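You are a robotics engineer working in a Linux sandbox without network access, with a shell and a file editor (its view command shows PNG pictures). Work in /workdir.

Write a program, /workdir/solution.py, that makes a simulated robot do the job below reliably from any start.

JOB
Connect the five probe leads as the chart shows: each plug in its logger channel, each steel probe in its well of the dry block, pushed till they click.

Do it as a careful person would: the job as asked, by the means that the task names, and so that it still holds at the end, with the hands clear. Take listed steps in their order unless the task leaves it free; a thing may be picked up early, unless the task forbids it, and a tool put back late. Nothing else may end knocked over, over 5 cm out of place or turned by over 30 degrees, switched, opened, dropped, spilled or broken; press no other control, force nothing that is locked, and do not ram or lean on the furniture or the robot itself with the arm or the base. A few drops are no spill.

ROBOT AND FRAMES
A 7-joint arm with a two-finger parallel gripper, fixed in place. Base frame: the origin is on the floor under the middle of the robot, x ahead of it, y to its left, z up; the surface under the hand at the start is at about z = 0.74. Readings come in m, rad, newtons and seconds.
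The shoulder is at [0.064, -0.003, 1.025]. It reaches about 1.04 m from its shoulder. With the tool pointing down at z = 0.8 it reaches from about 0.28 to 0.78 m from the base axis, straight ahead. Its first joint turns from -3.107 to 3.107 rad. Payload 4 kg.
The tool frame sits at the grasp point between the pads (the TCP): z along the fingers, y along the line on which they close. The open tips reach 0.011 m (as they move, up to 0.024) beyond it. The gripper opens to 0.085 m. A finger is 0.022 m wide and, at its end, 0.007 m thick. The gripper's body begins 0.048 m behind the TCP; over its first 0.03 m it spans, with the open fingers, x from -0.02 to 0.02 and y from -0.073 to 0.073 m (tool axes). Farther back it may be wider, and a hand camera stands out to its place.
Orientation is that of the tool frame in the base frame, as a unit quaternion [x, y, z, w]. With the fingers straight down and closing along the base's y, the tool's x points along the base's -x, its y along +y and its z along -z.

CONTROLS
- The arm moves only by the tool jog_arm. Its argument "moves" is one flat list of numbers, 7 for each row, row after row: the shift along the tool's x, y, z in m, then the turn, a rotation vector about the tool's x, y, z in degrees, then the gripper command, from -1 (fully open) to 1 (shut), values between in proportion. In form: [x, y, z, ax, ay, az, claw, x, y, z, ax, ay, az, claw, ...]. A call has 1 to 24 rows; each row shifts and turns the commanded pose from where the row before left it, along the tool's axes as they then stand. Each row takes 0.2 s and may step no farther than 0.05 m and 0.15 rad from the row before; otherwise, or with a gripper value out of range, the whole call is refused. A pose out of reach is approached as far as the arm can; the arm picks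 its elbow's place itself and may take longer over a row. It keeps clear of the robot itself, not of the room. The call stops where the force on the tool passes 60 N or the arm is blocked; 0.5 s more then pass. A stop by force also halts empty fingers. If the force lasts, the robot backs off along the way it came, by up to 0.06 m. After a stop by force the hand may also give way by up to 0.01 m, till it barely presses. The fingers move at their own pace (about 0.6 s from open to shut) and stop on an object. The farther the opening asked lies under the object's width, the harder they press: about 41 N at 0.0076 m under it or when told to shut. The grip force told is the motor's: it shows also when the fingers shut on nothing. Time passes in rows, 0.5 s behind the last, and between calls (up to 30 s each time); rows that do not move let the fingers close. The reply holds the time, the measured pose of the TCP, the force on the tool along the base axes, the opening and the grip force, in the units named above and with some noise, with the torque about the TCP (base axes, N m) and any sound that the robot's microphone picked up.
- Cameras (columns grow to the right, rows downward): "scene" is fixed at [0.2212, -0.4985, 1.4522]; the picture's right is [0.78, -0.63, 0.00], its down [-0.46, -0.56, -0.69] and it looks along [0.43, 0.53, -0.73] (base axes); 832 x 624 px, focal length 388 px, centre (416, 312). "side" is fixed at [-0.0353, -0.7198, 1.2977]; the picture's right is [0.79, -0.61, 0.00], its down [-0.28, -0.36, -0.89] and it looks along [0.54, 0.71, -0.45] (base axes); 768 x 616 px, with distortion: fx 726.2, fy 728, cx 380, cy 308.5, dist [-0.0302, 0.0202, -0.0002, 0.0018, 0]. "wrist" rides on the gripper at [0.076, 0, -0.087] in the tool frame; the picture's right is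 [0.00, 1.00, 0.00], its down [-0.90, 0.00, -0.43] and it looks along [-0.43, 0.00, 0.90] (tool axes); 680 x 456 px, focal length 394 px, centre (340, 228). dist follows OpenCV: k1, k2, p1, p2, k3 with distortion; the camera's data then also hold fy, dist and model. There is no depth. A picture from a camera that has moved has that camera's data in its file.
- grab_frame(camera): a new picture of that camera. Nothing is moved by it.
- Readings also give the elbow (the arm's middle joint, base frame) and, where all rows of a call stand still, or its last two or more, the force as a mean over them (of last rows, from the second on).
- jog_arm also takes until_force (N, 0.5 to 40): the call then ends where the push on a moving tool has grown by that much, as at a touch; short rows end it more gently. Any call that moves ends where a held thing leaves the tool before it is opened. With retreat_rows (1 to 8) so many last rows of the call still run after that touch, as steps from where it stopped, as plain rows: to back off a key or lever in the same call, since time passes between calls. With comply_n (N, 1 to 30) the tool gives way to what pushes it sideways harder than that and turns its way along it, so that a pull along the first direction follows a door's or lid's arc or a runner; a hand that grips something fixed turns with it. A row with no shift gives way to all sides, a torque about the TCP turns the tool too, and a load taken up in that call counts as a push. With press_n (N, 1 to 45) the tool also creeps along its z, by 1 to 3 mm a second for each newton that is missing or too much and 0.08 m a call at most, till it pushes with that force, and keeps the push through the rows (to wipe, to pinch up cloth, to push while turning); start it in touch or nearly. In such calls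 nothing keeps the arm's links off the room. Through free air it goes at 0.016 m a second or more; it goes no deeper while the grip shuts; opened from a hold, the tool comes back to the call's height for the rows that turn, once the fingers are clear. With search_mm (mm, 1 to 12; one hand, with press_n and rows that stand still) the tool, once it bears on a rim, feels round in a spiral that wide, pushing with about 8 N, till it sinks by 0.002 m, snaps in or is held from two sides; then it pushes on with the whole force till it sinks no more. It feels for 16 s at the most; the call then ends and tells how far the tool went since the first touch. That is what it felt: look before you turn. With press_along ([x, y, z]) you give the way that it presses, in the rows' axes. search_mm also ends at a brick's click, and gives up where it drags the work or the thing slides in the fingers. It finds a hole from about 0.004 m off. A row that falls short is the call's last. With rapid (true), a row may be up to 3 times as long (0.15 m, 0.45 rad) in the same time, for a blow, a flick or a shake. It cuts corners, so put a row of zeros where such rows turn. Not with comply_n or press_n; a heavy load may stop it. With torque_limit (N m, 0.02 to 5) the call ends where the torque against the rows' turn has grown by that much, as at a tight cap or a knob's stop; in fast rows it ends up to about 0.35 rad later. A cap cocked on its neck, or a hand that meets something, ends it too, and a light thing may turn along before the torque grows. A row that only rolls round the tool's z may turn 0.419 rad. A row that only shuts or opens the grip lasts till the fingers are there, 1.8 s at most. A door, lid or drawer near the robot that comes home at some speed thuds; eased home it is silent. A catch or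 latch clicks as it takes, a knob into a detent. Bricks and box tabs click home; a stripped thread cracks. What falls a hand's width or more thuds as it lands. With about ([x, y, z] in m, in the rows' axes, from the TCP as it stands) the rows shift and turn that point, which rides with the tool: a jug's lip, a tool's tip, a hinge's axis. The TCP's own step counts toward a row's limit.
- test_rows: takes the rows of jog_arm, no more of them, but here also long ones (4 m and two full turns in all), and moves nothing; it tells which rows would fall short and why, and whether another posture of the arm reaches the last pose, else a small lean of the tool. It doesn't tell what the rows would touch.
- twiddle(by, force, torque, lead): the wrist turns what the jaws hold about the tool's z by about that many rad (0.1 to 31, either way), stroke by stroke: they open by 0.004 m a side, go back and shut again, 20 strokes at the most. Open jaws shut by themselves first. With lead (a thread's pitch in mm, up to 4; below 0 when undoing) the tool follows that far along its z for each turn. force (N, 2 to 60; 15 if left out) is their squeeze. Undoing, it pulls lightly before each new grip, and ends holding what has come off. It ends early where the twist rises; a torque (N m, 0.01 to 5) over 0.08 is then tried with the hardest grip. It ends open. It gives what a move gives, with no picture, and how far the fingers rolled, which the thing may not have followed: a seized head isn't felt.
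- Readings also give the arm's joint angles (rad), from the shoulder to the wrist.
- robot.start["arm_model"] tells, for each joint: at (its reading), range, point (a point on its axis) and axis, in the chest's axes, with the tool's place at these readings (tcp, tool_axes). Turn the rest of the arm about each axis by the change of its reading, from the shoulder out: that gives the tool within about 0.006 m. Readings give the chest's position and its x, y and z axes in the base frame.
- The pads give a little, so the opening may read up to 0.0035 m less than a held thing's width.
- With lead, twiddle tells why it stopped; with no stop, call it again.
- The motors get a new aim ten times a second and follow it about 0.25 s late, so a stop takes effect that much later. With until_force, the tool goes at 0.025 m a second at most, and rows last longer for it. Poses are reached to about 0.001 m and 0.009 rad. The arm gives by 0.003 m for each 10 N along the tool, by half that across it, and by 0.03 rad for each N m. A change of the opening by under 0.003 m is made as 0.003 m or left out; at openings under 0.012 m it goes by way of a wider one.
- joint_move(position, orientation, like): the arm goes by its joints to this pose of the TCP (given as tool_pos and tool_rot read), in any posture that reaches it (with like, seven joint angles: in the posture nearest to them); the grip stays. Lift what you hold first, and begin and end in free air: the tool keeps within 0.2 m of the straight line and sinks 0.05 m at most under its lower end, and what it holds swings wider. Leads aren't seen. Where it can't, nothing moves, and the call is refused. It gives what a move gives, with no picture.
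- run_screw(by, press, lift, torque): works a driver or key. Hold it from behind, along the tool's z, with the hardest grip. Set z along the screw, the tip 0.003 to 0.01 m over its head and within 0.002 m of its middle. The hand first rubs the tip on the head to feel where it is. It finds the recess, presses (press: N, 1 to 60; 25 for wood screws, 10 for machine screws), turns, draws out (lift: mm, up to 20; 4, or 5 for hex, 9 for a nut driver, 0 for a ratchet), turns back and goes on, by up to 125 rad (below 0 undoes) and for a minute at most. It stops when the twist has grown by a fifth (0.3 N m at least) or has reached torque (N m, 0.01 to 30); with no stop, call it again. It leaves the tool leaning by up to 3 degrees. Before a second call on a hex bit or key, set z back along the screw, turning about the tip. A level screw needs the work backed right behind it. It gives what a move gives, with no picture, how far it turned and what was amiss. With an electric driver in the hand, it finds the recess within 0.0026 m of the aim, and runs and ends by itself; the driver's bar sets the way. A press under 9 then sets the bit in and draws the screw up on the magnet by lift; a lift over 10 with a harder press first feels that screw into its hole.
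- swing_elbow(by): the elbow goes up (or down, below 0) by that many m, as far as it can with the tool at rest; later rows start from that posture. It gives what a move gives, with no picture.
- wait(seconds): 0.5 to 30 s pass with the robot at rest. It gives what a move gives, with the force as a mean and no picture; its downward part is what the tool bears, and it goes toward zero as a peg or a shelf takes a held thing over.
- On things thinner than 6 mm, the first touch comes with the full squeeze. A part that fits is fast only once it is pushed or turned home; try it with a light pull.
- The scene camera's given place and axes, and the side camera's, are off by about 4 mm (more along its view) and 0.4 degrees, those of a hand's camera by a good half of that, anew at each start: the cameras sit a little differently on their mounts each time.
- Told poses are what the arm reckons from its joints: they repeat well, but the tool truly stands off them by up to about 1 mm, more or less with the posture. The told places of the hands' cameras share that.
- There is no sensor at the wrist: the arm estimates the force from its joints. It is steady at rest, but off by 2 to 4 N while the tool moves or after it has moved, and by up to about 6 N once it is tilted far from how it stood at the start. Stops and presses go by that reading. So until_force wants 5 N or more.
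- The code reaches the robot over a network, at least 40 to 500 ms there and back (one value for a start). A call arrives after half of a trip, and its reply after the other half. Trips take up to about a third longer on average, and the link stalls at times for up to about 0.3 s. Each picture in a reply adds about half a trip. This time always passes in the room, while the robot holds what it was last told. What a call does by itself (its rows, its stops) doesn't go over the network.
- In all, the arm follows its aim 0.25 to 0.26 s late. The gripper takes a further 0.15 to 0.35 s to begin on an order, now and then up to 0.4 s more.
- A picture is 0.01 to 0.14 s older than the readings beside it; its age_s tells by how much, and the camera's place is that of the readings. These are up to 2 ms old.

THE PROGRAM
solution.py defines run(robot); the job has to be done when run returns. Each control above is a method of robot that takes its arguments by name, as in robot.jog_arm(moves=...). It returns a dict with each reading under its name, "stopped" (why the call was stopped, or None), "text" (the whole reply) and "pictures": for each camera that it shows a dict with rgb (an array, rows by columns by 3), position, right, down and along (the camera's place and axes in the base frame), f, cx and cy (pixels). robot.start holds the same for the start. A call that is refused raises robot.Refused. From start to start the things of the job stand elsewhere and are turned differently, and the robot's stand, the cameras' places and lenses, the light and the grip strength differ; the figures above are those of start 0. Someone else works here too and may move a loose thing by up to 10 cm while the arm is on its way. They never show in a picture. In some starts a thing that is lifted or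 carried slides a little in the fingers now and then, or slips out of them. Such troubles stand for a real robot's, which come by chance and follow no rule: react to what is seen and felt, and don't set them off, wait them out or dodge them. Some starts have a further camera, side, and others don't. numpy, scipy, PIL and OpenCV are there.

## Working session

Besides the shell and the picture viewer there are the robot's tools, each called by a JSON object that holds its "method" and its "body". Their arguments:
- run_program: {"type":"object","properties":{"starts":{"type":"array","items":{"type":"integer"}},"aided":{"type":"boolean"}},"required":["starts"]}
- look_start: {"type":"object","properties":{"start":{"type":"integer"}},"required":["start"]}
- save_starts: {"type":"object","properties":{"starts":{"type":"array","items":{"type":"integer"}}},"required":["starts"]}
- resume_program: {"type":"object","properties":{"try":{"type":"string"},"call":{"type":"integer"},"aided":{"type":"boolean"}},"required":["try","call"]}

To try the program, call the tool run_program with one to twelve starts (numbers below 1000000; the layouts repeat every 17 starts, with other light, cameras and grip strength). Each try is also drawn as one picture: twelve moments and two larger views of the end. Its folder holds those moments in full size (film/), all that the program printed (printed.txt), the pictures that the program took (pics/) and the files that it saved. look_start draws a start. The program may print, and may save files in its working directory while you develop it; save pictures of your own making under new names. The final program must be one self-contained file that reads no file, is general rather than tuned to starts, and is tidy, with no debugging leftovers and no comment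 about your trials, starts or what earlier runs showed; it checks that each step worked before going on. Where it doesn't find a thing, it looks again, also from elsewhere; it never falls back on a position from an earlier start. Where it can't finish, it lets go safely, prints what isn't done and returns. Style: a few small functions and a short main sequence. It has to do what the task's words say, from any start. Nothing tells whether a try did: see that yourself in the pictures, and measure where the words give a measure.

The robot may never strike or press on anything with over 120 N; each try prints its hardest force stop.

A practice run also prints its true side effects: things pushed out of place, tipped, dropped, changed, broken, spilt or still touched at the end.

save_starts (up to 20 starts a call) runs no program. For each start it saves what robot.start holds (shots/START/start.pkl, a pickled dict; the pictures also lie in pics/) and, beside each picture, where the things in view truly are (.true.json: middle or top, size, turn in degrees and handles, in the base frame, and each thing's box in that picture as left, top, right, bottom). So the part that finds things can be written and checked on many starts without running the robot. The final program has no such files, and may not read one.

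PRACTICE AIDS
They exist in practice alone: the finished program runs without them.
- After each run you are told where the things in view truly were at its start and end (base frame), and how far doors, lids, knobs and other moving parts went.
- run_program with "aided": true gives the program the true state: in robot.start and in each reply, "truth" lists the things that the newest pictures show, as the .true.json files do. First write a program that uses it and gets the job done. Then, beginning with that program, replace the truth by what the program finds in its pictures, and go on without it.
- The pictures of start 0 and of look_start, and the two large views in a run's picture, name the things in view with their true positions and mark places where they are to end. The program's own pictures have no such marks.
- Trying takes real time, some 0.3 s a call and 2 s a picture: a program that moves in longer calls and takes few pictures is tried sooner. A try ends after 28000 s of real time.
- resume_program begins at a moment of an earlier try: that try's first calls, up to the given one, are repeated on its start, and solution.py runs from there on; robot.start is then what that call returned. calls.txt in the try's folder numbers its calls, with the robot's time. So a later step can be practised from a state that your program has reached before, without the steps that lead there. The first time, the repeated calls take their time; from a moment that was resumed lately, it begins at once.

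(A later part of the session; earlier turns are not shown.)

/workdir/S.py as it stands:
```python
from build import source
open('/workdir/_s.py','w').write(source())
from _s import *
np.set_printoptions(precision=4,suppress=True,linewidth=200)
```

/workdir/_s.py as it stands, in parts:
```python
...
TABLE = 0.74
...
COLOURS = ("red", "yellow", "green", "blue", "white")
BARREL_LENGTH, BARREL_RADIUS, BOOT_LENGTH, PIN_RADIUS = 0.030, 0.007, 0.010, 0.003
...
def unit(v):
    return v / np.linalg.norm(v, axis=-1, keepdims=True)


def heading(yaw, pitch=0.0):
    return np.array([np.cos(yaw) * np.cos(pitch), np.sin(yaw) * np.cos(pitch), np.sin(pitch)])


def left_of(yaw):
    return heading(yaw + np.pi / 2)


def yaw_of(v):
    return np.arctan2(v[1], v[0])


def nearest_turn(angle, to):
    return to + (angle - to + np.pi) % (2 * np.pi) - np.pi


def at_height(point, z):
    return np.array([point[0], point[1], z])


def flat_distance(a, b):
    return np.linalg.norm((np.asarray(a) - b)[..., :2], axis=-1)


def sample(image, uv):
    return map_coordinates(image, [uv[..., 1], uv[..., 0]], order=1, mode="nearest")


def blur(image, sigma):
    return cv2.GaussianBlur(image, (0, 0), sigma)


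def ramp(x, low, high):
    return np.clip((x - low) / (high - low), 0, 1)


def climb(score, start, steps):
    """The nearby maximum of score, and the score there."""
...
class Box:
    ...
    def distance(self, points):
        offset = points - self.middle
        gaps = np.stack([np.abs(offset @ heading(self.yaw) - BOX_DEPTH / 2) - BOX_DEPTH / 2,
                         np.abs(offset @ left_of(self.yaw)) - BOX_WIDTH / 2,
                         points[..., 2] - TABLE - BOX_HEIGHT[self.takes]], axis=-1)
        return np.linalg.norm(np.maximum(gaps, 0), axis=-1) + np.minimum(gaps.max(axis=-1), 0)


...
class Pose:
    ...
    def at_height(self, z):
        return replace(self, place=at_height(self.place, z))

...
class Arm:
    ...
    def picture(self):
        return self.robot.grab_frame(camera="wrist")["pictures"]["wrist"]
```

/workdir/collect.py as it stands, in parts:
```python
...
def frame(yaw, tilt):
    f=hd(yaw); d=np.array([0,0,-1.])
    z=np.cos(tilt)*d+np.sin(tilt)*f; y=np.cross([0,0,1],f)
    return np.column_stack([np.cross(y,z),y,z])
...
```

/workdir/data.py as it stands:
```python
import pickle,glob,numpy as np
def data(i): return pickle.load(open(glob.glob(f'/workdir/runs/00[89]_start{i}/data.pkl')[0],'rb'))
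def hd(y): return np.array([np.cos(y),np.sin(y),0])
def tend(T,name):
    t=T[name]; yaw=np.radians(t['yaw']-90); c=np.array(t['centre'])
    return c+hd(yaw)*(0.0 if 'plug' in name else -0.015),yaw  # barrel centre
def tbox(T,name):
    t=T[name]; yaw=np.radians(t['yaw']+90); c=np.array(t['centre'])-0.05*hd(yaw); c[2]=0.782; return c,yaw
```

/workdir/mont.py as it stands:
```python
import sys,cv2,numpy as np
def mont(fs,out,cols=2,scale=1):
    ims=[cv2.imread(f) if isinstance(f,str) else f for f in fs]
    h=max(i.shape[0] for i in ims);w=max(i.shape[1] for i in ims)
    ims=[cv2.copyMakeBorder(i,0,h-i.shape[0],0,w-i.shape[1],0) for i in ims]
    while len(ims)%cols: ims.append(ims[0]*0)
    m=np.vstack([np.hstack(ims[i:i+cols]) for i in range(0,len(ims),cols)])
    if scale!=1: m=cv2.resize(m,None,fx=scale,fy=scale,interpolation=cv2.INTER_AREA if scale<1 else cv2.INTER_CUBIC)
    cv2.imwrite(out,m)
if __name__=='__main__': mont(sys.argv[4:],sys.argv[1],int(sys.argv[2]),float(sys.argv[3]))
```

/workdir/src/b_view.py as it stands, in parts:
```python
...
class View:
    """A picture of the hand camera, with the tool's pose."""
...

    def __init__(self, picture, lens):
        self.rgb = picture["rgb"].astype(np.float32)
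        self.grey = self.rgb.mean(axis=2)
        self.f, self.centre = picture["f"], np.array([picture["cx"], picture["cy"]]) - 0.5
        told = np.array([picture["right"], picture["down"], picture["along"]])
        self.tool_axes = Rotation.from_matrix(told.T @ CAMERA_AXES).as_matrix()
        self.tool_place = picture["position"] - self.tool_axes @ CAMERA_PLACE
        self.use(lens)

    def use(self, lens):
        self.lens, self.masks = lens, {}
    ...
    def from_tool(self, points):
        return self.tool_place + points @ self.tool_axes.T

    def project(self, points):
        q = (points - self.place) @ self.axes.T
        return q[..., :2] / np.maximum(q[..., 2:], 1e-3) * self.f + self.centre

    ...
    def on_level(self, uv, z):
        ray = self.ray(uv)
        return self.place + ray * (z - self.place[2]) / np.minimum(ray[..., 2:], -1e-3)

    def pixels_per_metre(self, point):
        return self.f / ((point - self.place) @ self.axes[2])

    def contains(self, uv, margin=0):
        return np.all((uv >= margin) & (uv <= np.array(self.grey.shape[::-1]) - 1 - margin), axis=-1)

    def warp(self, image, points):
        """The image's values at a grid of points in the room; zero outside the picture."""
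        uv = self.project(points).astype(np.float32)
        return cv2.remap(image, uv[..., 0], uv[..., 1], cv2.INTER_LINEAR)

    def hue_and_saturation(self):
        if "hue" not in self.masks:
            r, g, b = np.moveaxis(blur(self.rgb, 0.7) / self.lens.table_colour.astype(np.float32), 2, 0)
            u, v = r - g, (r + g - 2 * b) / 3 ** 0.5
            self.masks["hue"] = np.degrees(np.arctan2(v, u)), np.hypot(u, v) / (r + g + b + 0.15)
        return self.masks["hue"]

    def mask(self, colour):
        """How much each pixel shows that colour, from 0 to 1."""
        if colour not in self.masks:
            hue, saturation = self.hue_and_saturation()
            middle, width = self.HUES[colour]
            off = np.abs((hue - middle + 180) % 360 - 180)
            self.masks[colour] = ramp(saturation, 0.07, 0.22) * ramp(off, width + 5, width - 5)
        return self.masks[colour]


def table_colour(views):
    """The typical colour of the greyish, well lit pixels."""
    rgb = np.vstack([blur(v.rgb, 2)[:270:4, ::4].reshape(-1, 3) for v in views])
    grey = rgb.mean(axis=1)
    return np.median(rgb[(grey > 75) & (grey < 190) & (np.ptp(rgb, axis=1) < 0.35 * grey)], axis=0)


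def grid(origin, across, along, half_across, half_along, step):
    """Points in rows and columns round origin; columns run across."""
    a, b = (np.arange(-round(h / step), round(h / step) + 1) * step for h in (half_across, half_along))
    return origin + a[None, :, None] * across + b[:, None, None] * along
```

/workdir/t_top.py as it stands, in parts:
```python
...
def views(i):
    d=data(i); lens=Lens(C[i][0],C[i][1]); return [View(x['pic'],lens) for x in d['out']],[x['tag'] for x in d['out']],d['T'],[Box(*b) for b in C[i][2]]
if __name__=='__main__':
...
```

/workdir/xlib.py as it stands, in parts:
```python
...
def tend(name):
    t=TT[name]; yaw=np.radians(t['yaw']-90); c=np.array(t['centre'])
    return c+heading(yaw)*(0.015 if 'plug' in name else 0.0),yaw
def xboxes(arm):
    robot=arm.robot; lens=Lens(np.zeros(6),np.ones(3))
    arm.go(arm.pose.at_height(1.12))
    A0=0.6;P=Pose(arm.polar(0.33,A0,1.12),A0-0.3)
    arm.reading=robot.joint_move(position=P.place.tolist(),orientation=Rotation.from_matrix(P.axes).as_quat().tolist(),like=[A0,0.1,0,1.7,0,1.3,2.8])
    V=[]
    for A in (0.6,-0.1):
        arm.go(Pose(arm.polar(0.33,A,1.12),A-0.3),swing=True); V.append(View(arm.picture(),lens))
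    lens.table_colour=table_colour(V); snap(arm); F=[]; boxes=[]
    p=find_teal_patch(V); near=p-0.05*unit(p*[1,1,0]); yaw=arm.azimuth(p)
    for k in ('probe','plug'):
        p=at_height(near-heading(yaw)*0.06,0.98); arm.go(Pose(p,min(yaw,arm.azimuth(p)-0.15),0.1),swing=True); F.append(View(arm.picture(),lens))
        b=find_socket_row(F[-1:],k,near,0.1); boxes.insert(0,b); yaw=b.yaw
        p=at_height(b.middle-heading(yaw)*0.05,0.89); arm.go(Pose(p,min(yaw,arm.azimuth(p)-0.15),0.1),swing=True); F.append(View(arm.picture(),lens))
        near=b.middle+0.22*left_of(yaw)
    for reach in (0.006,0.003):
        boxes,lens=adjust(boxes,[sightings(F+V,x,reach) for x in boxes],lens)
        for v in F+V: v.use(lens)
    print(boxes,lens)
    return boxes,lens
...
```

View /workdir/v/a.png

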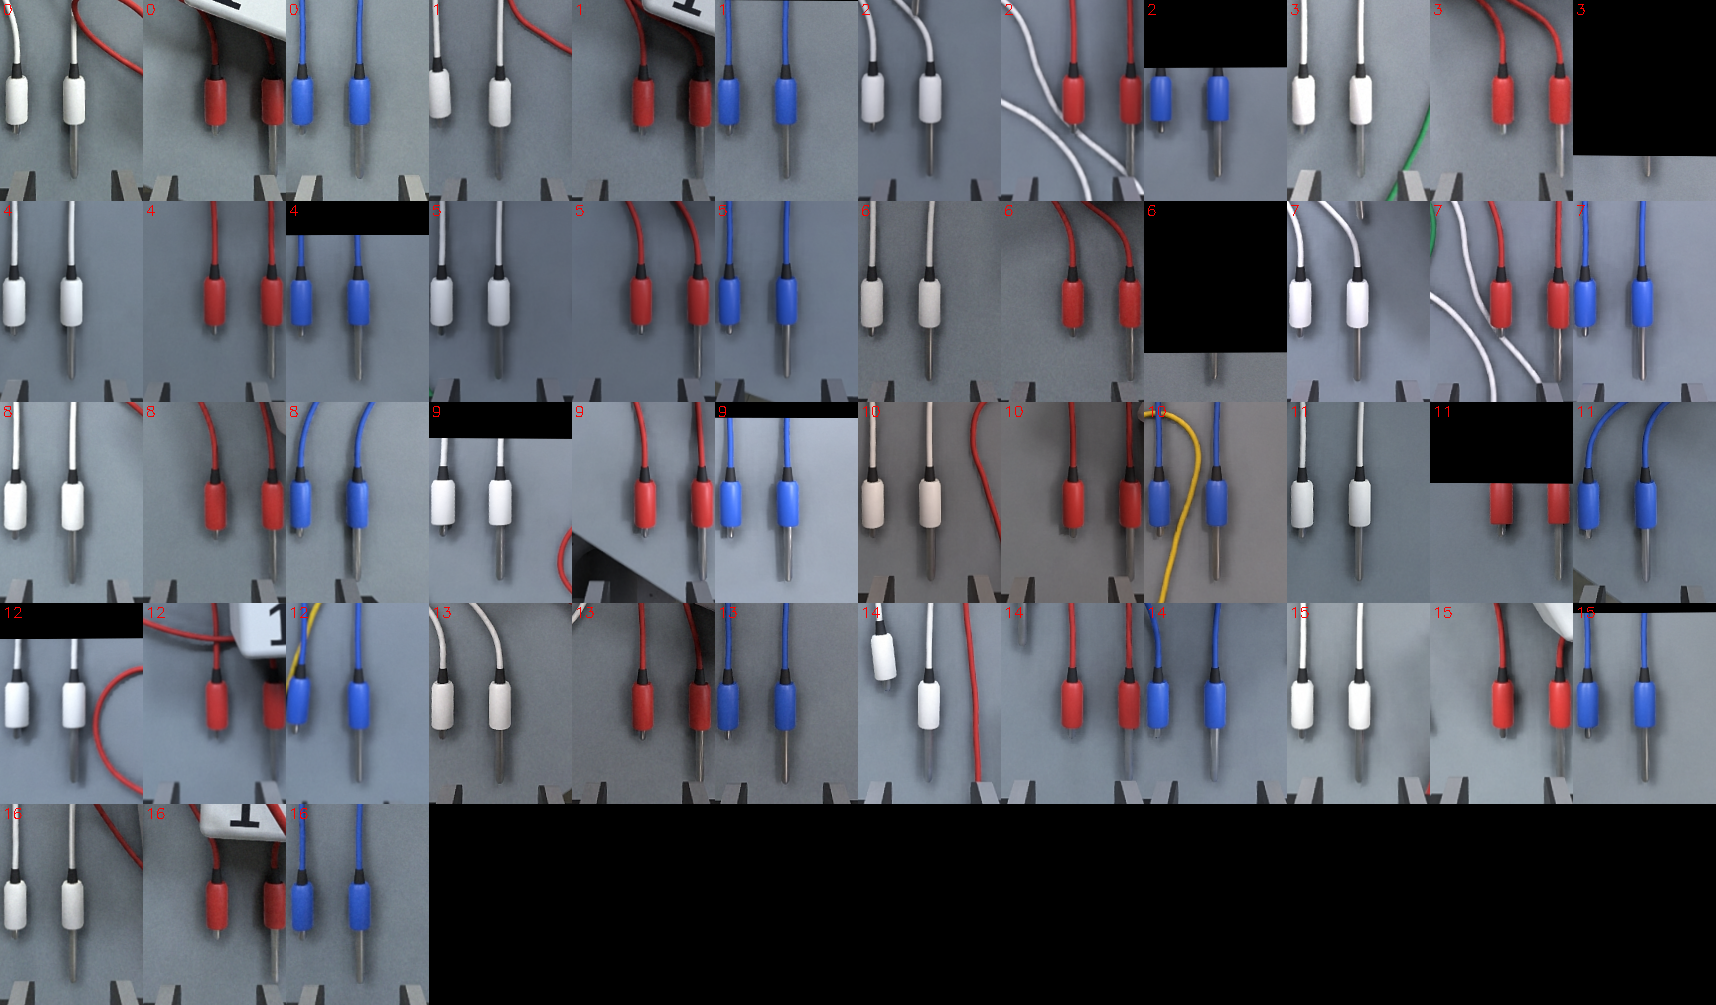

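```bash
cd /workdir && python3 - <<'E'
s=open('src/b_view.py').read()
a=s.index('    def mask(self, colour):'); b=s.index('def table_colour')
s=s[:a]+'''    def mask(self, colour):
        """How much each pixel shows that colour, from 0 to 1. White is what stands out narrow, bright and pale."""
        if colour not in self.masks:
            hue, saturation = self.hue_and_saturation()
            if colour == "white":
                grey, size = blur(self.grey, 0.7), int(0.013 * self.f / (self.place[2] - TABLE)) * 2 + 1
                ground = cv2.morphologyEx(grey, cv2.MORPH_OPEN, np.ones((size, size), np.uint8))
                self.masks[colour] = ramp(grey / (ground + 10), 1.1, 1.45) * ramp(saturation, 0.14, 0.09)
            else:
                middle, width = self.HUES[colour]
                off = np.abs((hue - middle + 180) % 360 - 180)
                self.masks[colour] = ramp(saturation, 0.07, 0.26) * ramp(off, width + 5, width - 5)
        return self.masks[colour]


'''+s[b:]
open('src/b_view.py','w').write(s)
E
cat > src/d_ends.py <<'E'
# ---------------------------------------------------------------- the ends of the leads

@dataclass
class End:
    """A plug or probe: the middle of its barrel, the way that its pin points, and how much a long pin showed."""
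    colour: str
    middle: np.ndarray
    yaw: float
    quality: float = 0.0
    long_pin: float = 0.0


def outline(view, middle, axis):
    """Points on a barrel's outline as the view sees it, and the way outward at each."""
    ray = unit(middle - view.place)
    side, forward = unit(np.cross(axis, ray)), unit(axis - (axis @ ray) * ray)
    bulge = np.cross(side, axis) * -np.sign(axis @ ray)
    points = [middle + along * axis + sign * BARREL_RADIUS * side
              for sign in (1, -1) for along in np.linspace(-0.011, 0.011, 5)]
    for sign, offsets in ((1, (-0.6, -0.2, 0.2, 0.6)), (-1, (-0.85, -0.75, 0.75, 0.85))):
        points += [middle + sign * (BARREL_LENGTH / 2 * axis + 0.0055 * (u * side + np.sqrt(1 - u * u) * bulge))
                   for u in offsets]
    return np.array(points), np.repeat([side, -side, forward, -forward], [5, 5, 4, 4], axis=0)


def outline_contrast(view, mask, middle, axis):
    points, outward = outline(view, middle, axis)
    inside, outside = (sample(mask, view.project(points + gap * outward)) for gap in (-0.002, 0.002))
    return np.mean(inside - outside)


def boot_darkness(view, middle, yaw):
    points = grid(middle - heading(yaw) * (BARREL_LENGTH / 2 + 0.006), left_of(yaw), heading(yaw), 0.008, 0.002, 0.002)
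    across = view.warp(view.grey, points).mean(axis=0)
    return 1 - across[3:6].mean() / (across[[0, -1]].mean() + 1)


def long_pin_contrast(view, middle, yaw):
    """How much a stripe stands out from the table where only a probe's pin reaches."""
    points = grid(middle + heading(yaw) * (BARREL_LENGTH / 2 + 0.026), left_of(yaw), heading(yaw), 0.007, 0.01, 0.001)
    if not view.contains(view.project(points)).all():
        return 0.0
    across = np.median(view.warp(view.grey, points), axis=0)
    coloured = max(np.median(view.warp(view.mask(c), points), axis=0).max() for c in COLOURS[:4])
    return np.std(across - np.linspace(across[0], across[-1], len(across))) / (across.mean() + 10) * (1 - coloured)


def fit_end(view, colour, middle, yaw):
    """The end that lies about there, at that height, or None."""
    mask = blur(view.mask(colour), 0.001 * view.pixels_per_metre(middle))
    (x, y, yaw), contrast = climb(lambda p: outline_contrast(view, mask, at_height(p, middle[2]), heading(p[2])),
                                  [middle[0], middle[1], yaw], [0.002, 0.002, 0.1])
    middle = np.array([x, y, middle[2]])
    darkness = boot_darkness(view, middle, yaw)
    if contrast < 0.4 or darkness < 0.15:
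        return None
    quality = contrast * min(darkness, 0.5) * view.pixels_per_metre(middle)
    return End(colour, middle, yaw, quality, long_pin_contrast(view, middle, yaw))


def find_ends(view, colour, z=TABLE + BARREL_RADIUS):
    """The ends of that colour which lie with their middles at height z."""
    thickness = cv2.distanceTransform(np.uint8(view.mask(colour) > 0.5), cv2.DIST_L2, 5)
    pixels = np.argwhere(thickness > 2)[:, ::-1]
    pixels = pixels[thickness[thickness > 2] > 0.0042 * view.pixels_per_metre(view.on_level(pixels, z))]
    cores = np.zeros(thickness.shape, np.uint8)
    cores[pixels[:, 1], pixels[:, 0]] = 1
    count, labels = cv2.connectedComponents(cores)
    found = []
    for label in range(1, count):
        points = view.on_level(pixels[labels[pixels[:, 1], pixels[:, 0]] == label], z)
        middle = points.mean(axis=0)
        if len(points) < 8 or np.linalg.norm(middle - view.place) > 0.75:
            continue
        spread, ways = np.linalg.eigh(np.cov(points[:, :2].T))
        if 0.003 < np.sqrt(spread[1]) < 0.014:
            yaw = max(yaw_of(ways[:, 1]), yaw_of(-ways[:, 1]), key=lambda y: boot_darkness(view, middle, y))
            found.append(fit_end(view, colour, middle, yaw))
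    return [end for end in found if end]
E
cat > t_end.py <<'E'
from t_top import *
import time
rows=[];fp=[];miss=0;tot=0;t0=time.time();pins={}
for i in range(17):
    V,tags,T,B=views(i)
    for k,(v,tag) in enumerate(zip(V,tags)):
        if tag=='fing': continue
        for c in COLOURS:
            E=find_ends(v,c); used=set()
            for kind in('plug','probe'):
                if c+' '+kind not in T: continue
                m,y=tend(T,c+' '+kind); uv=v.project(m)
                hit=[j for j,e in enumerate(E) if flat_distance(e.middle,m)<0.012]
                if hit:
                    e=E[hit[0]]; used.add(hit[0]); d=e.middle-m
                    rows.append((i,k,COLOURS.index(c),kind=='probe',d@heading(y)*1000,d@left_of(y)*1000,np.degrees(nearest_turn(e.yaw,y)-y),e.quality,e.long_pin,v.pixels_per_metre(m)))
                elif v.contains(uv,25) and uv[1]<260 and np.linalg.norm(m-v.place)<0.7 and min(b.distance(np.linspace(m,v.place,50)).min() for b in B)>0.005: print('miss',i,k,tag,c,kind,uv.round(),round(np.linalg.norm(m-v.place),2))
            for j,e in enumerate(E):
                if j not in used: print('FP',i,k,c,e.middle.round(3),v.project(e.middle).round(),round(e.quality),'box',round(min(b.distance(np.linspace(e.middle,v.place,50)).min() for b in B),3))
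R=np.array(rows,float); np.save('v/R.npy',R); print(len(R),time.time()-t0)
for name,m in (('far',R[:,9]<1200),('near',R[:,9]>=1200)):
    r=R[m]; print(name,len(r),r[:,4:7].mean(0),r[:,4:7].std(0),np.abs(r[:,4:7]).max(0),'q',np.percentile(r[:,7],[1,10,50]))
    for p in(0,1): print('  pin',p,np.percentile(r[r[:,3]==p,8],[0,2,10,50,90,98,100]))
E
python3 t_end.py | tail -70
```

```text
FP 14 13 white [ 0.325 -0.166  0.747] [197. 459.] 263 box 0.059
FP 14 13 white [ 0.3   -0.429  0.747] [503. 452.] 295 box 0.109
FP 14 14 white [ 0.269 -0.51   0.747] [503. 452.] 310 box 0.123
FP 15 1 white [0.486 0.416 0.747] [679. 133.] 108 box 0.162
miss 15 3 over green probe [ 64. 244.] 0.64
FP 15 3 white [-0.238  0.676  0.747] [651. 263.] 184 box 0.568
miss 15 6 probe logger white probe [571. 201.] 0.41
FP 15 6 white [0.529 0.176 0.747] [475. 234.] 108 box -0.006
FP 15 6 white [0.534 0.374 0.747] [682. 237.] 260 box 0.101
FP 15 6 white [ 0.571 -0.001  0.747] [292. 270.] 279 box -0.035
FP 15 6 white [0.685 0.386 0.747] [635. 346.] 108 box 0.1
FP 15 6 white [ 0.776 -0.363  0.747] [ 23. 398.] 200 box 0.07
FP 15 6 white [0.849 0.3   0.747] [525. 430.] 69 box 0.083
miss 15 7 probe logger white probe [644. 248.] 0.34
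FP 15 7 white [ 0.732 -0.257  0.747] [ 46. 449.] 151 box 0.019
FP 15 7 white [0.742 0.34  0.747] [634. 449.] 122 box 0.05
FP 15 8 white [ 0.841 -0.24   0.747] [508. 427.] 73 box 0.079
FP 15 9 white [ 0.448 -0.121  0.747] [471. 202.] 148 box -0.023
FP 15 9 white [ 0.421 -0.316  0.747] [227. 313.] 270 box 0.01
FP 15 9 white [ 0.716 -0.198  0.747] [526. 435.] 249 box 0.011
FP 15 9 white [ 0.601 -0.402  0.747] [294. 453.] 202 box 0.001
FP 15 9 white [ 0.443 -0.599  0.747] [ 46. 448.] 132 box 0.072
FP 15 9 white [ 0.806 -0.12   0.747] [634. 449.] 125 box 0.028
FP 15 9 white [ 0.56  -0.469  0.747] [219. 456.] 216 box 0.024
FP 15 10 white [0.404 0.314 0.747] [273. 313.] 227 box 0.131
FP 15 10 white [0.302 0.571 0.747] [ -1. 439.] 307 box 0.171
FP 15 10 white [0.222 0.168 0.747] [473. 460.] 266 box 0.089
FP 15 11 white [0.368 0.29  0.747] [273. 313.] 233 box 0.087
FP 15 11 white [0.261 0.426 0.747] [207. 457.] 286 box 0.123
miss 15 12 green plug white plug [509. 183.] 0.26
FP 15 12 white [0.381 0.432 0.747] [273. 313.] 248 box 0.27
FP 15 13 white [ 0.255 -0.301  0.747] [273. 313.] 334 box 0.064
FP 15 13 white [ 0.147 -0.506  0.747] [473. 457.] 291 box 0.113
FP 15 14 white [ 0.38  -0.432  0.747] [407. 314.] 219 box 0.155
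FP 16 0 white [ 0.729 -0.218  0.747] [544. 311.] 144 box 0.429
FP 16 0 white [ 0.794 -0.224  0.747] [570. 336.] 122 box 0.432
FP 16 1 white [0.453 0.362 0.747] [636. 112.] 134 box -0.026
FP 16 1 white [0.482 0.338 0.747] [612. 142.] 160 box -0.026
FP 16 1 white [0.52  0.307 0.747] [582. 177.] 97 box -0.026
FP 16 1 white [0.553 0.28  0.747] [559. 206.] 113 box -0.026
FP 16 1 white [ 0.683 -0.165  0.747] [250. 340.] 90 box 0.33
FP 16 1 white [ 0.806 -0.157  0.747] [278. 397.] 226 box 0.321
FP 16 2 white [0.397 0.5   0.747] [470. 276.] 100 box -0.033
FP 16 3 white [0.369 0.112 0.747] [ 0. 14.] 259 box 0.221
FP 16 3 white [0.506 0.319 0.747] [ 30. 228.] 230 box -0.026
FP 16 3 white [0.473 0.347 0.747] [ 64. 238.] 177 box -0.026
FP 16 6 white [0.419 0.488 0.747] [286. 279.] 322 box -0.035
FP 16 6 white [0.125 0.757 0.747] [681. 287.] 294 box 0.104
FP 16 6 white [0.356 0.808 0.747] [502. 405.] 195 box 0.054
miss 16 7 probe logger white probe [579. 200.] 0.29
FP 16 7 white [0.517 0.318 0.747] [ -4. 274.] 359 box -0.032
FP 16 7 white [0.335 0.783 0.747] [538. 453.] 288 box 0.021
FP 16 8 white [0.849 0.119 0.747] [100. 373.] 116 box 0.102
FP 16 8 white [0.992 0.219 0.747] [160. 453.] 93 box 0.108
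FP 16 8 white [0.836 0.573 0.747] [432. 454.] 145 box 0.076
FP 16 9 white [0.411 0.393 0.747] [564. 180.] 111 box 0.003
FP 16 9 white [0.809 0.092 0.747] [ 13. 416.] 344 box 0.076
FP 16 9 white [0.657 0.573 0.747] [538. 452.] 249 box 0.012
FP 16 9 white [0.772 0.326 0.747] [267. 454.] 247 box 0.002
FP 16 10 white [0.32  0.529 0.747] [534.   6.] 476 box -0.035
FP 16 10 white [0.305 0.437 0.747] [611. 150.] 270 box -0.01
FP 16 12 white [0.171 0.767 0.747] [40. 22.] 446 box 0.15
FP 16 12 white [-0.031  0.279  0.747] [644. 453.] 303 box 0.127
801 60.225234270095825
far 385 [-1.4829 -0.4522 -1.4334] [ 1.5606  1.025  29.9162] [ 11.651    5.0606 179.6067] q [ 79.3066 166.5178 290.2975]
  pin 0 [0.     0.     0.0017 0.0049 0.0137 0.0712 0.2907]
  pin 1 [0.     0.     0.0068 0.1802 0.3116 0.3787 0.3994]
near 416 [0.0481 0.1812 1.7921] [ 1.3095  1.0982 37.6571] [ 10.645    4.4131 179.961 ] q [286.7994 503.9845 706.8767]
  pin 0 [0.     0.     0.     0.0037 0.0082 0.0337 0.2701]
  pin 1 [0.     0.     0.0176 0.1035 0.2167 0.3681 0.4024]
```

```bash
cd /workdir && cat > src/a_hand.py <<'E'
# ---------------------------------------------------------------- the hand's shape

def finger_reach(opening):
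    return np.interp(opening, [0.026, 0.055, 0.085], [0.024, 0.020, 0.011])


def hand_parts(opening):
    """The hand as convex parts in the tool frame, each given by two level rectangles (x0, x1, y0, y1, z)."""
    gap, tip, knuckle = opening / 2, finger_reach(opening), np.interp(opening, [0.024, 0.085], [0.065, 0.074])
    finger = [[(-0.011, 0.011, gap, gap + 0.007, tip), (-0.012, 0.012, gap, gap + 0.014, tip - 0.039)],
              [(-0.02, 0.02, gap + 0.003, gap + 0.03, tip - 0.041), (-0.02, 0.02, 0.01, knuckle, -0.065)],
              [(-0.02, 0.02, 0, knuckle, -0.065), (-0.038, 0.038, 0, 0.06, -0.095)]]
    body = [[(-0.038, 0.038, -0.038, 0.038, -0.095), (-0.048, 0.048, -0.048, 0.048, -0.3)],
            [(-0.057, -0.035, -0.017, 0.017, z) for z in (-0.082, -0.115)],
            [(0.063, 0.098, -0.017, 0.017, z) for z in (-0.082, -0.118)],
            [(0.035, 0.08, -0.045, 0.045, z) for z in (-0.135, -0.165)]]
    parts = np.array([[[(x, y, r[4]) for x, y in ((r[0], r[2]), (r[1], r[2]), (r[1], r[3]), (r[0], r[3]))] for r in part]
                      for part in finger + finger + body])
    parts[:3, ..., 1] *= -1
    return parts


def hand_points(opening):
    """Points along the edges of the hand's parts, in the tool frame."""
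    rings = np.linspace(*hand_parts(opening).swapaxes(0, 1), 6)
    return np.linspace(rings, np.roll(rings, 1, axis=2), 3, endpoint=False).reshape(-1, 3)
E
python3 - <<'E'
s=open('/workdir/src/b_view.py').read()
s=s.replace('''    def __init__(self, picture, lens):
''','''    def __init__(self, picture, lens, opening):
''').replace('''        self.use(lens)

    def use''','''        self.opening = opening
        self.use(lens)

    def use''').replace('''    def hue_and_saturation(self):''','''    def past_fingers(self):
        """1 where the picture shows the room, 0 where the fingers may be."""
        free = np.ones(self.grey.shape, np.uint8)
        for part in hand_parts(self.opening)[:6]:
            cv2.fillConvexPoly(free, cv2.convexHull(np.int32(self.project(self.from_tool(part.reshape(-1, 3))))), 0)
        return cv2.erode(free, np.ones((7, 7)))

    def hue_and_saturation(self):''')
open('/workdir/src/b_view.py','w').write(s)
s=open('/workdir/t_top.py').read()
s=s.replace("View(x['pic'],lens)","View(x['pic'],lens,x['last']['opening'])")
open('/workdir/t_top.py','w').write(s)
s=open('/workdir/xlib.py').read()
s=s.replace("View(arm.picture(),lens)","View(arm.picture(),lens,arm.reading['opening'])")
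open('/workdir/xlib.py','w').write(s)
E
sed -i '/^FINGER_REACH/d' src/a_base.py
cat > t_x.py <<'E'
from t_top import *
ims=[]
for i,k in ((15,3),(15,6),(15,12),(16,7),(4,5),(4,4)):
    V,tags,T,B=views(i); v=V[k]
    im=v.rgb[...,::-1].astype(np.uint8).copy(); m=v.mask('white')
    im[...,0]=im[...,0]*(1-m); im[...,1]=im[...,1]*(1-m)
    cs,_=cv2.findContours(v.past_fingers(),cv2.RETR_LIST,cv2.CHAIN_APPROX_SIMPLE); cv2.drawContours(im,cs,-1,(0,255,0),1); ims.append(im)
mont(ims,'v/a.png',2)
E
python3 t_x.py
```

```text
(no output)
```

View /workdir/v/a.png

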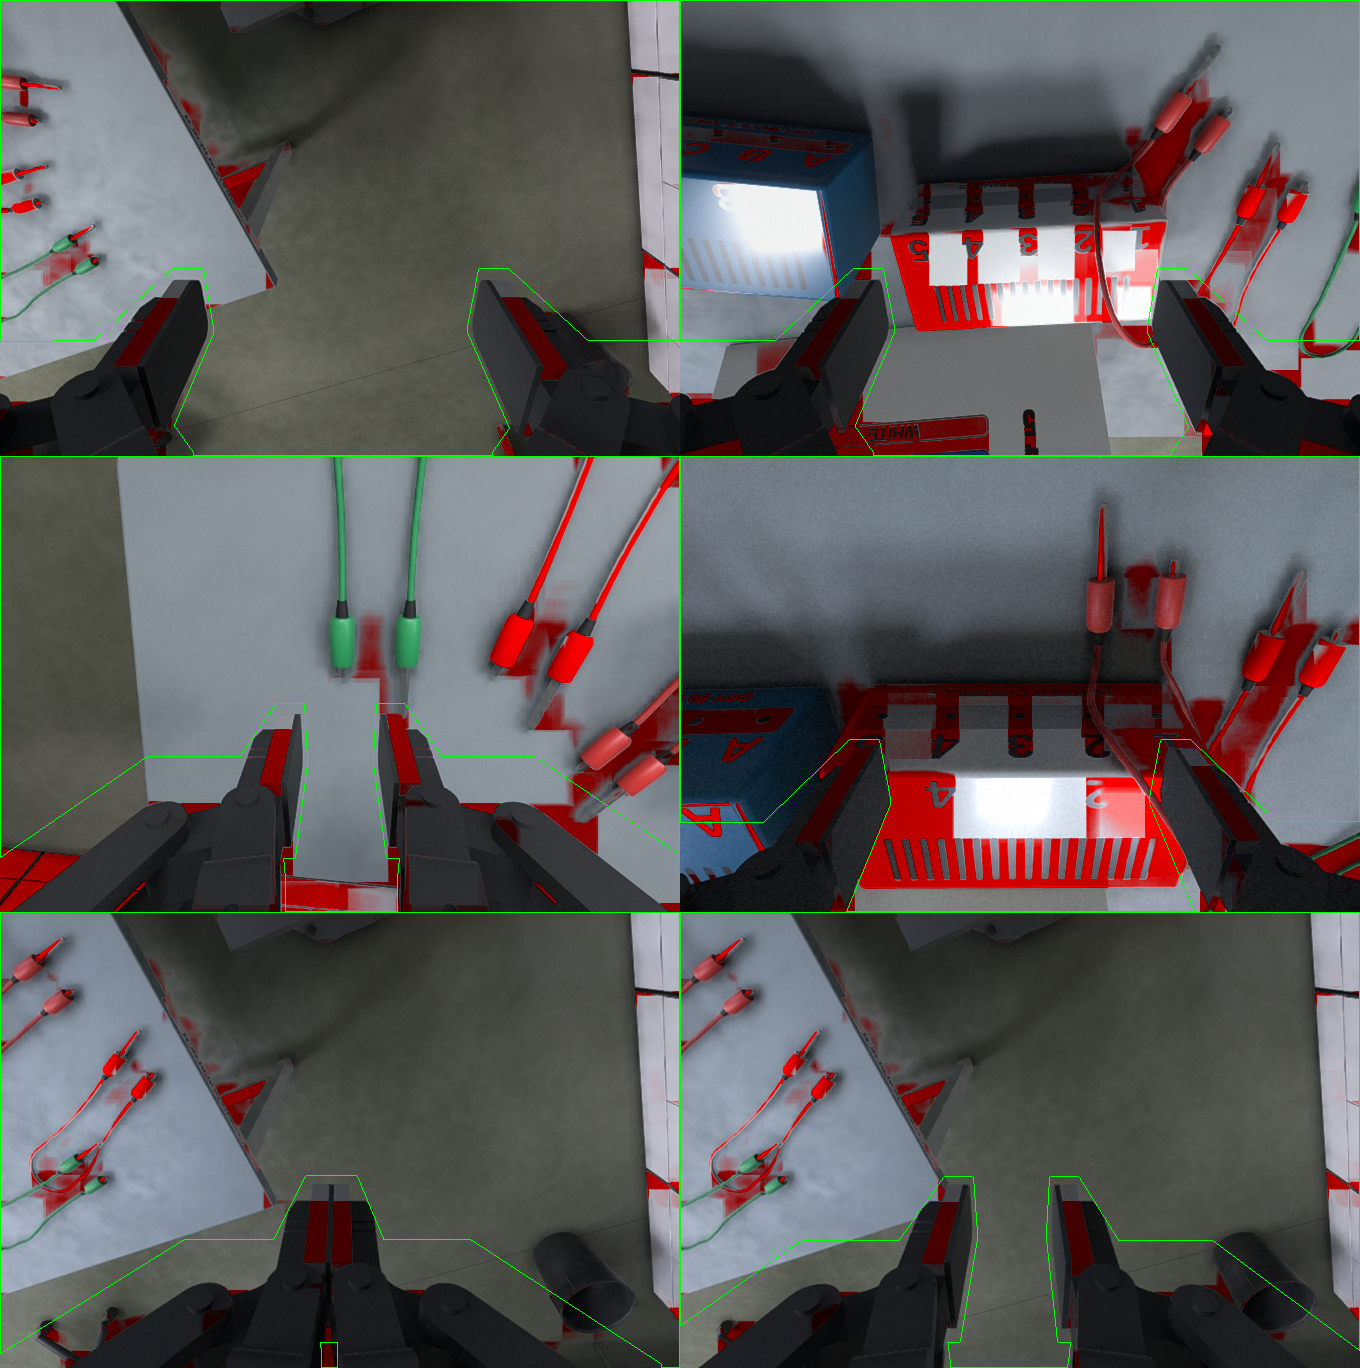

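```bash
cd /workdir && python3 - <<'E'
s=open('src/a_hand.py').read()
a=s.index('    finger = [['); b=s.index('    body = ')
s=s[:a]+'''    finger = [[(-0.011, 0.011, gap, gap + 0.007, tip), (-0.012, 0.012, gap, gap + 0.014, tip - 0.039)],
              [(-0.02, 0.02, gap + 0.002, gap + 0.014, tip - 0.039), (-0.02, 0.02, 0.005, 0.02, -0.08)],
              [(-0.014, 0.014, gap + 0.003, gap + 0.029, tip - 0.044), (-0.014, 0.014, 0.02, knuckle, -0.065)],
              [(-0.02, 0.02, 0.02, knuckle, -0.065), (-0.038, 0.038, 0, 0.05, -0.095)]]
'''+s[b:]
s=s.replace('parts[:3, ..., 1] *= -1','parts[:len(finger), ..., 1] *= -1')
open('src/a_hand.py','w').write(s)
s=open('src/b_view.py').read()
s=s.replace('hand_parts(self.opening)[:6]','hand_parts(self.opening)[:8]')
s=s.replace('''                grey, size = blur(self.grey, 0.7), int(0.013 * self.f / (self.place[2] - TABLE)) * 2 + 1
                ground = cv2.morphologyEx(grey, cv2.MORPH_OPEN, np.ones((size, size), np.uint8))
                self.masks[colour] = ramp(grey / (ground + 10), 1.1, 1.45) * ramp(saturation, 0.14, 0.09)''','''                size = int(0.026 * self.f / (self.place[2] - TABLE)) * 2 + 1
                ground = np.float32(cv2.medianBlur(np.uint8(self.grey), size))
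                self.masks[colour] = ramp(blur(self.grey, 0.7) / (ground + 5), 1.05, 1.4) * ramp(saturation, 0.14, 0.09)''')
open('src/b_view.py','w').write(s)
s=open('src/d_ends.py').read()
s=s.replace('''def long_pin_contrast''','''def cable_contrast(view, colour, middle, yaw):
    """How well a thin line of that colour shows just behind the boot."""
    behind = middle - heading(yaw) * (BARREL_LENGTH / 2 + BOOT_LENGTH + 0.007)
    across = view.warp(view.mask(colour), grid(behind, left_of(yaw), heading(yaw), 0.007, 0.004, 0.001)).mean(axis=0)
    return across[4:11].max() - across[[0, -1]].min()


def long_pin_contrast''')
a=s.index('    darkness = boot_darkness(view, middle, yaw)'); b=s.index('def find_ends')
s=s[:a]+'''    darkness, cable = boot_darkness(view, middle, yaw), cable_contrast(view, colour, middle, yaw)
    whole = view.contains(view.project(middle + np.outer([-0.03, 0.015], heading(yaw))), 5).all()
    if not whole or contrast < 0.45 or darkness < 0.15 or darkness + cable < 0.6:
        return None
    quality = contrast * min(darkness + cable, 1) * view.pixels_per_metre(middle)
    return End(colour, middle, yaw, quality, long_pin_contrast(view, middle, yaw))


'''+s[b:]
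s=s.replace("np.uint8(view.mask(colour) > 0.5),","np.uint8(view.mask(colour) > 0.5) * view.past_fingers(),")
s=s.replace('''            yaw = max(yaw_of(ways[:, 1]), yaw_of(-ways[:, 1]), key=lambda y: boot_darkness(view, middle, y))
            found.append(fit_end(view, colour, middle, yaw))
    return [end for end in found if end]''','''            fits = [fit_end(view, colour, middle, yaw_of(way * ways[:, 1])) for way in (1, -1)]
            found += sorted(filter(None, fits), key=lambda end: -end.quality)[:1]
    return found''')
open('src/d_ends.py','w').write(s)
s=open('t_end.py').read()
s=s.replace("E=find_ends(v,c);","E=[e for e in find_ends(v,c) if min(b.distance(np.linspace(e.middle,v.place,50)).min() for b in B)>0.002];")
s=s.replace("                elif v.contains","                    if abs(rows[-1][6])>12 or np.linalg.norm(d)>0.005: print('BAD',i,k,c,kind,uv.round(),np.round(rows[-1][4:],2))\n                elif v.contains")
open('t_end.py','w').write(s)
E
python3 t_end.py > v/o.txt; grep -c FP v/o.txt; grep -c miss v/o.txt;  tail -70 v/o.txt
```

```text
6
55
miss 0 3 over white probe [139. 207.] 0.56
miss 0 6 probe logger white probe [575. 140.] 0.38
miss 0 11 red plug white plug [43. 67.] 0.28
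miss 0 11 red plug white probe [114.  54.] 0.26
miss 0 12 green plug green plug [295. 170.] 0.24
miss 0 13 yellow plug blue plug [590.  32.] 0.26
miss 1 2 over white plug [653. 155.] 0.61
miss 2 3 over white plug [ 84. 132.] 0.56
miss 2 3 over white probe [68. 97.] 0.55
miss 2 14 blue probe blue plug [350.  51.] 0.23
miss 2 14 blue probe blue probe [426.  50.] 0.23
BAD 3 1 blue probe [429. 366.] [ -8.13  -0.37   0.27 337.91   0.28 645.73]
FP 3 2 red [0.338 0.425 0.747] [452. 218.] 409 box 0.033
miss 3 2 over white plug [644. 159.] 0.6
miss 3 2 over white probe [614. 182.] 0.59
miss 3 6 probe logger red plug [389.  28.] 0.31
FP 3 12 white [-0.005  0.347  0.747] [289. 407.] 383 box 0.185
miss 4 3 over green probe [ 71. 251.] 0.63
miss 4 3 over white plug [143. 174.] 0.53
miss 4 3 over white probe [114. 152.] 0.54
FP 5 8 blue [ 0.894 -0.149  0.747] [496. 429.] 355 box 0.075
miss 5 11 red plug green probe [ 40. 159.] 0.29
miss 6 3 over white plug [295. 252.] 0.53
miss 6 3 over white probe [266. 241.] 0.52
miss 6 6 probe logger red probe [438.  28.] 0.32
miss 6 7 probe logger red plug [555.  31.] 0.25
FP 6 11 white [0.158 0.304 0.747] [321. 345.] 617 box 0.103
FP 7 12 white [-0.108  0.568  0.747] [314. 336.] 436 box 0.223
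miss 8 3 over white probe [289. 241.] 0.53
miss 8 10 white probe green plug [ 29. 140.] 0.3
BAD 9 2 white probe [659. 223.] [ -3.54  -3.98  -2.6  445.48   0.   768.96]
miss 10 1 over white probe [558. 168.] 0.56
miss 10 3 over white plug [ 38. 225.] 0.64
miss 10 6 probe logger white plug [621. 225.] 0.45
miss 10 6 probe logger white probe [577. 234.] 0.44
miss 11 1 over white plug [638. 200.] 0.62
miss 11 1 over white probe [605. 216.] 0.61
miss 11 6 probe logger white probe [649. 164.] 0.42
miss 11 11 red plug red plug [191.  30.] 0.24
miss 11 11 red plug red probe [269.  29.] 0.23
miss 12 0 over yellow probe [652.  58.] 0.57
miss 12 2 over white plug [639. 251.] 0.66
miss 12 2 over white probe [610. 250.] 0.64
miss 12 13 yellow plug blue plug [437.  28.] 0.23
miss 13 3 over green plug [146. 214.] 0.56
miss 13 3 over green probe [129. 186.] 0.55
miss 13 3 over white plug [ 73. 113.] 0.56
miss 13 3 over white probe [71. 77.] 0.55
miss 14 1 over white plug [568. 245.] 0.6
miss 14 1 over white probe [544. 227.] 0.57
miss 14 6 probe logger white probe [580. 235.] 0.43
FP 14 9 white [ 0.62  -0.353  0.747] [215. 360.] 748 box 0.002
miss 14 12 green plug white probe [526.  40.] 0.24
miss 14 14 blue probe yellow probe [500.  38.] 0.24
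miss 15 2 over white probe [281. 254.] 0.54
miss 15 3 over green probe [ 64. 244.] 0.64
miss 15 3 over white plug [ 26. 206.] 0.64
miss 15 7 probe logger white probe [644. 248.] 0.34
miss 15 11 red plug green plug [ 38. 249.] 0.32
BAD 16 2 white probe [600. 154.] [ -3.1   -3.99  -1.52 411.89   0.16 839.61]
miss 16 7 probe logger white probe [579. 200.] 0.29
miss 16 10 white probe red probe [517. 225.] 0.27
miss 16 12 green plug green probe [79. 57.] 0.26
692 68.81765270233154
far 329 [-1.4302 -0.5211 -0.0298] [1.253  1.0589 1.9212] [8.1302 3.9923 9.4356] q [286.2903 424.6849 608.6419]
  pin 0 [0.     0.     0.0016 0.0046 0.0108 0.0248 0.4121]
  pin 1 [0.     0.     0.055  0.1737 0.3025 0.3729 0.3851]
near 363 [0.113  0.1974 0.1462] [1.0875 1.1344 1.3028] [3.0583 3.465  6.9426] q [ 836.3012 1109.8301 1445.2722]
  pin 0 [0.     0.     0.0013 0.0037 0.0083 0.0308 0.1663]
  pin 1 [0.     0.     0.0475 0.1041 0.213  0.3746 0.3983]
```

```bash
cd /workdir && cat > t_x.py <<'E'
from t_top import *
ims=[];cache={}
L=[l.split() for l in open('v/o.txt') if l.startswith('miss')]
for l in L:
    i,k=int(l[1]),int(l[2]); j=[n for n,w in enumerate(l) if w.startswith('[')][0]; c,kind=l[j-2],l[j-1]
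    if i not in cache: cache={i:views(i)}
    V,tags,T,B=cache[i]; v=V[k]; m,y=tend(T,c+' '+kind)
    pts=grid(m,left_of(y),heading(y),0.03,0.045,0.0007)
    mask=blur(v.mask(c),0.001*v.pixels_per_metre(m))
    (x,yy,y2),con=climb(lambda p: outline_contrast(v,mask,at_height(p,m[2]),heading(p[2])),[m[0],m[1],y],[0.002,0.002,0.1]); m2=np.array([x,yy,m[2]])
    im=np.hstack([v.warp(v.rgb,pts)[...,::-1],np.dstack([v.warp(v.mask(c),pts)*255]*3)]).astype(np.uint8).copy()
    cv2.putText(im,'%d %d c%.2f d%.2f k%.2f'%(i,k,con,boot_darkness(v,m2,y2),cable_contrast(v,c,m2,y2)),(2,124),0,0.38,(0,255,255),1); ims.append(im)
mont(ims,'v/a.png',9)
E
python3 t_x.py
```

```text
(no output)
```

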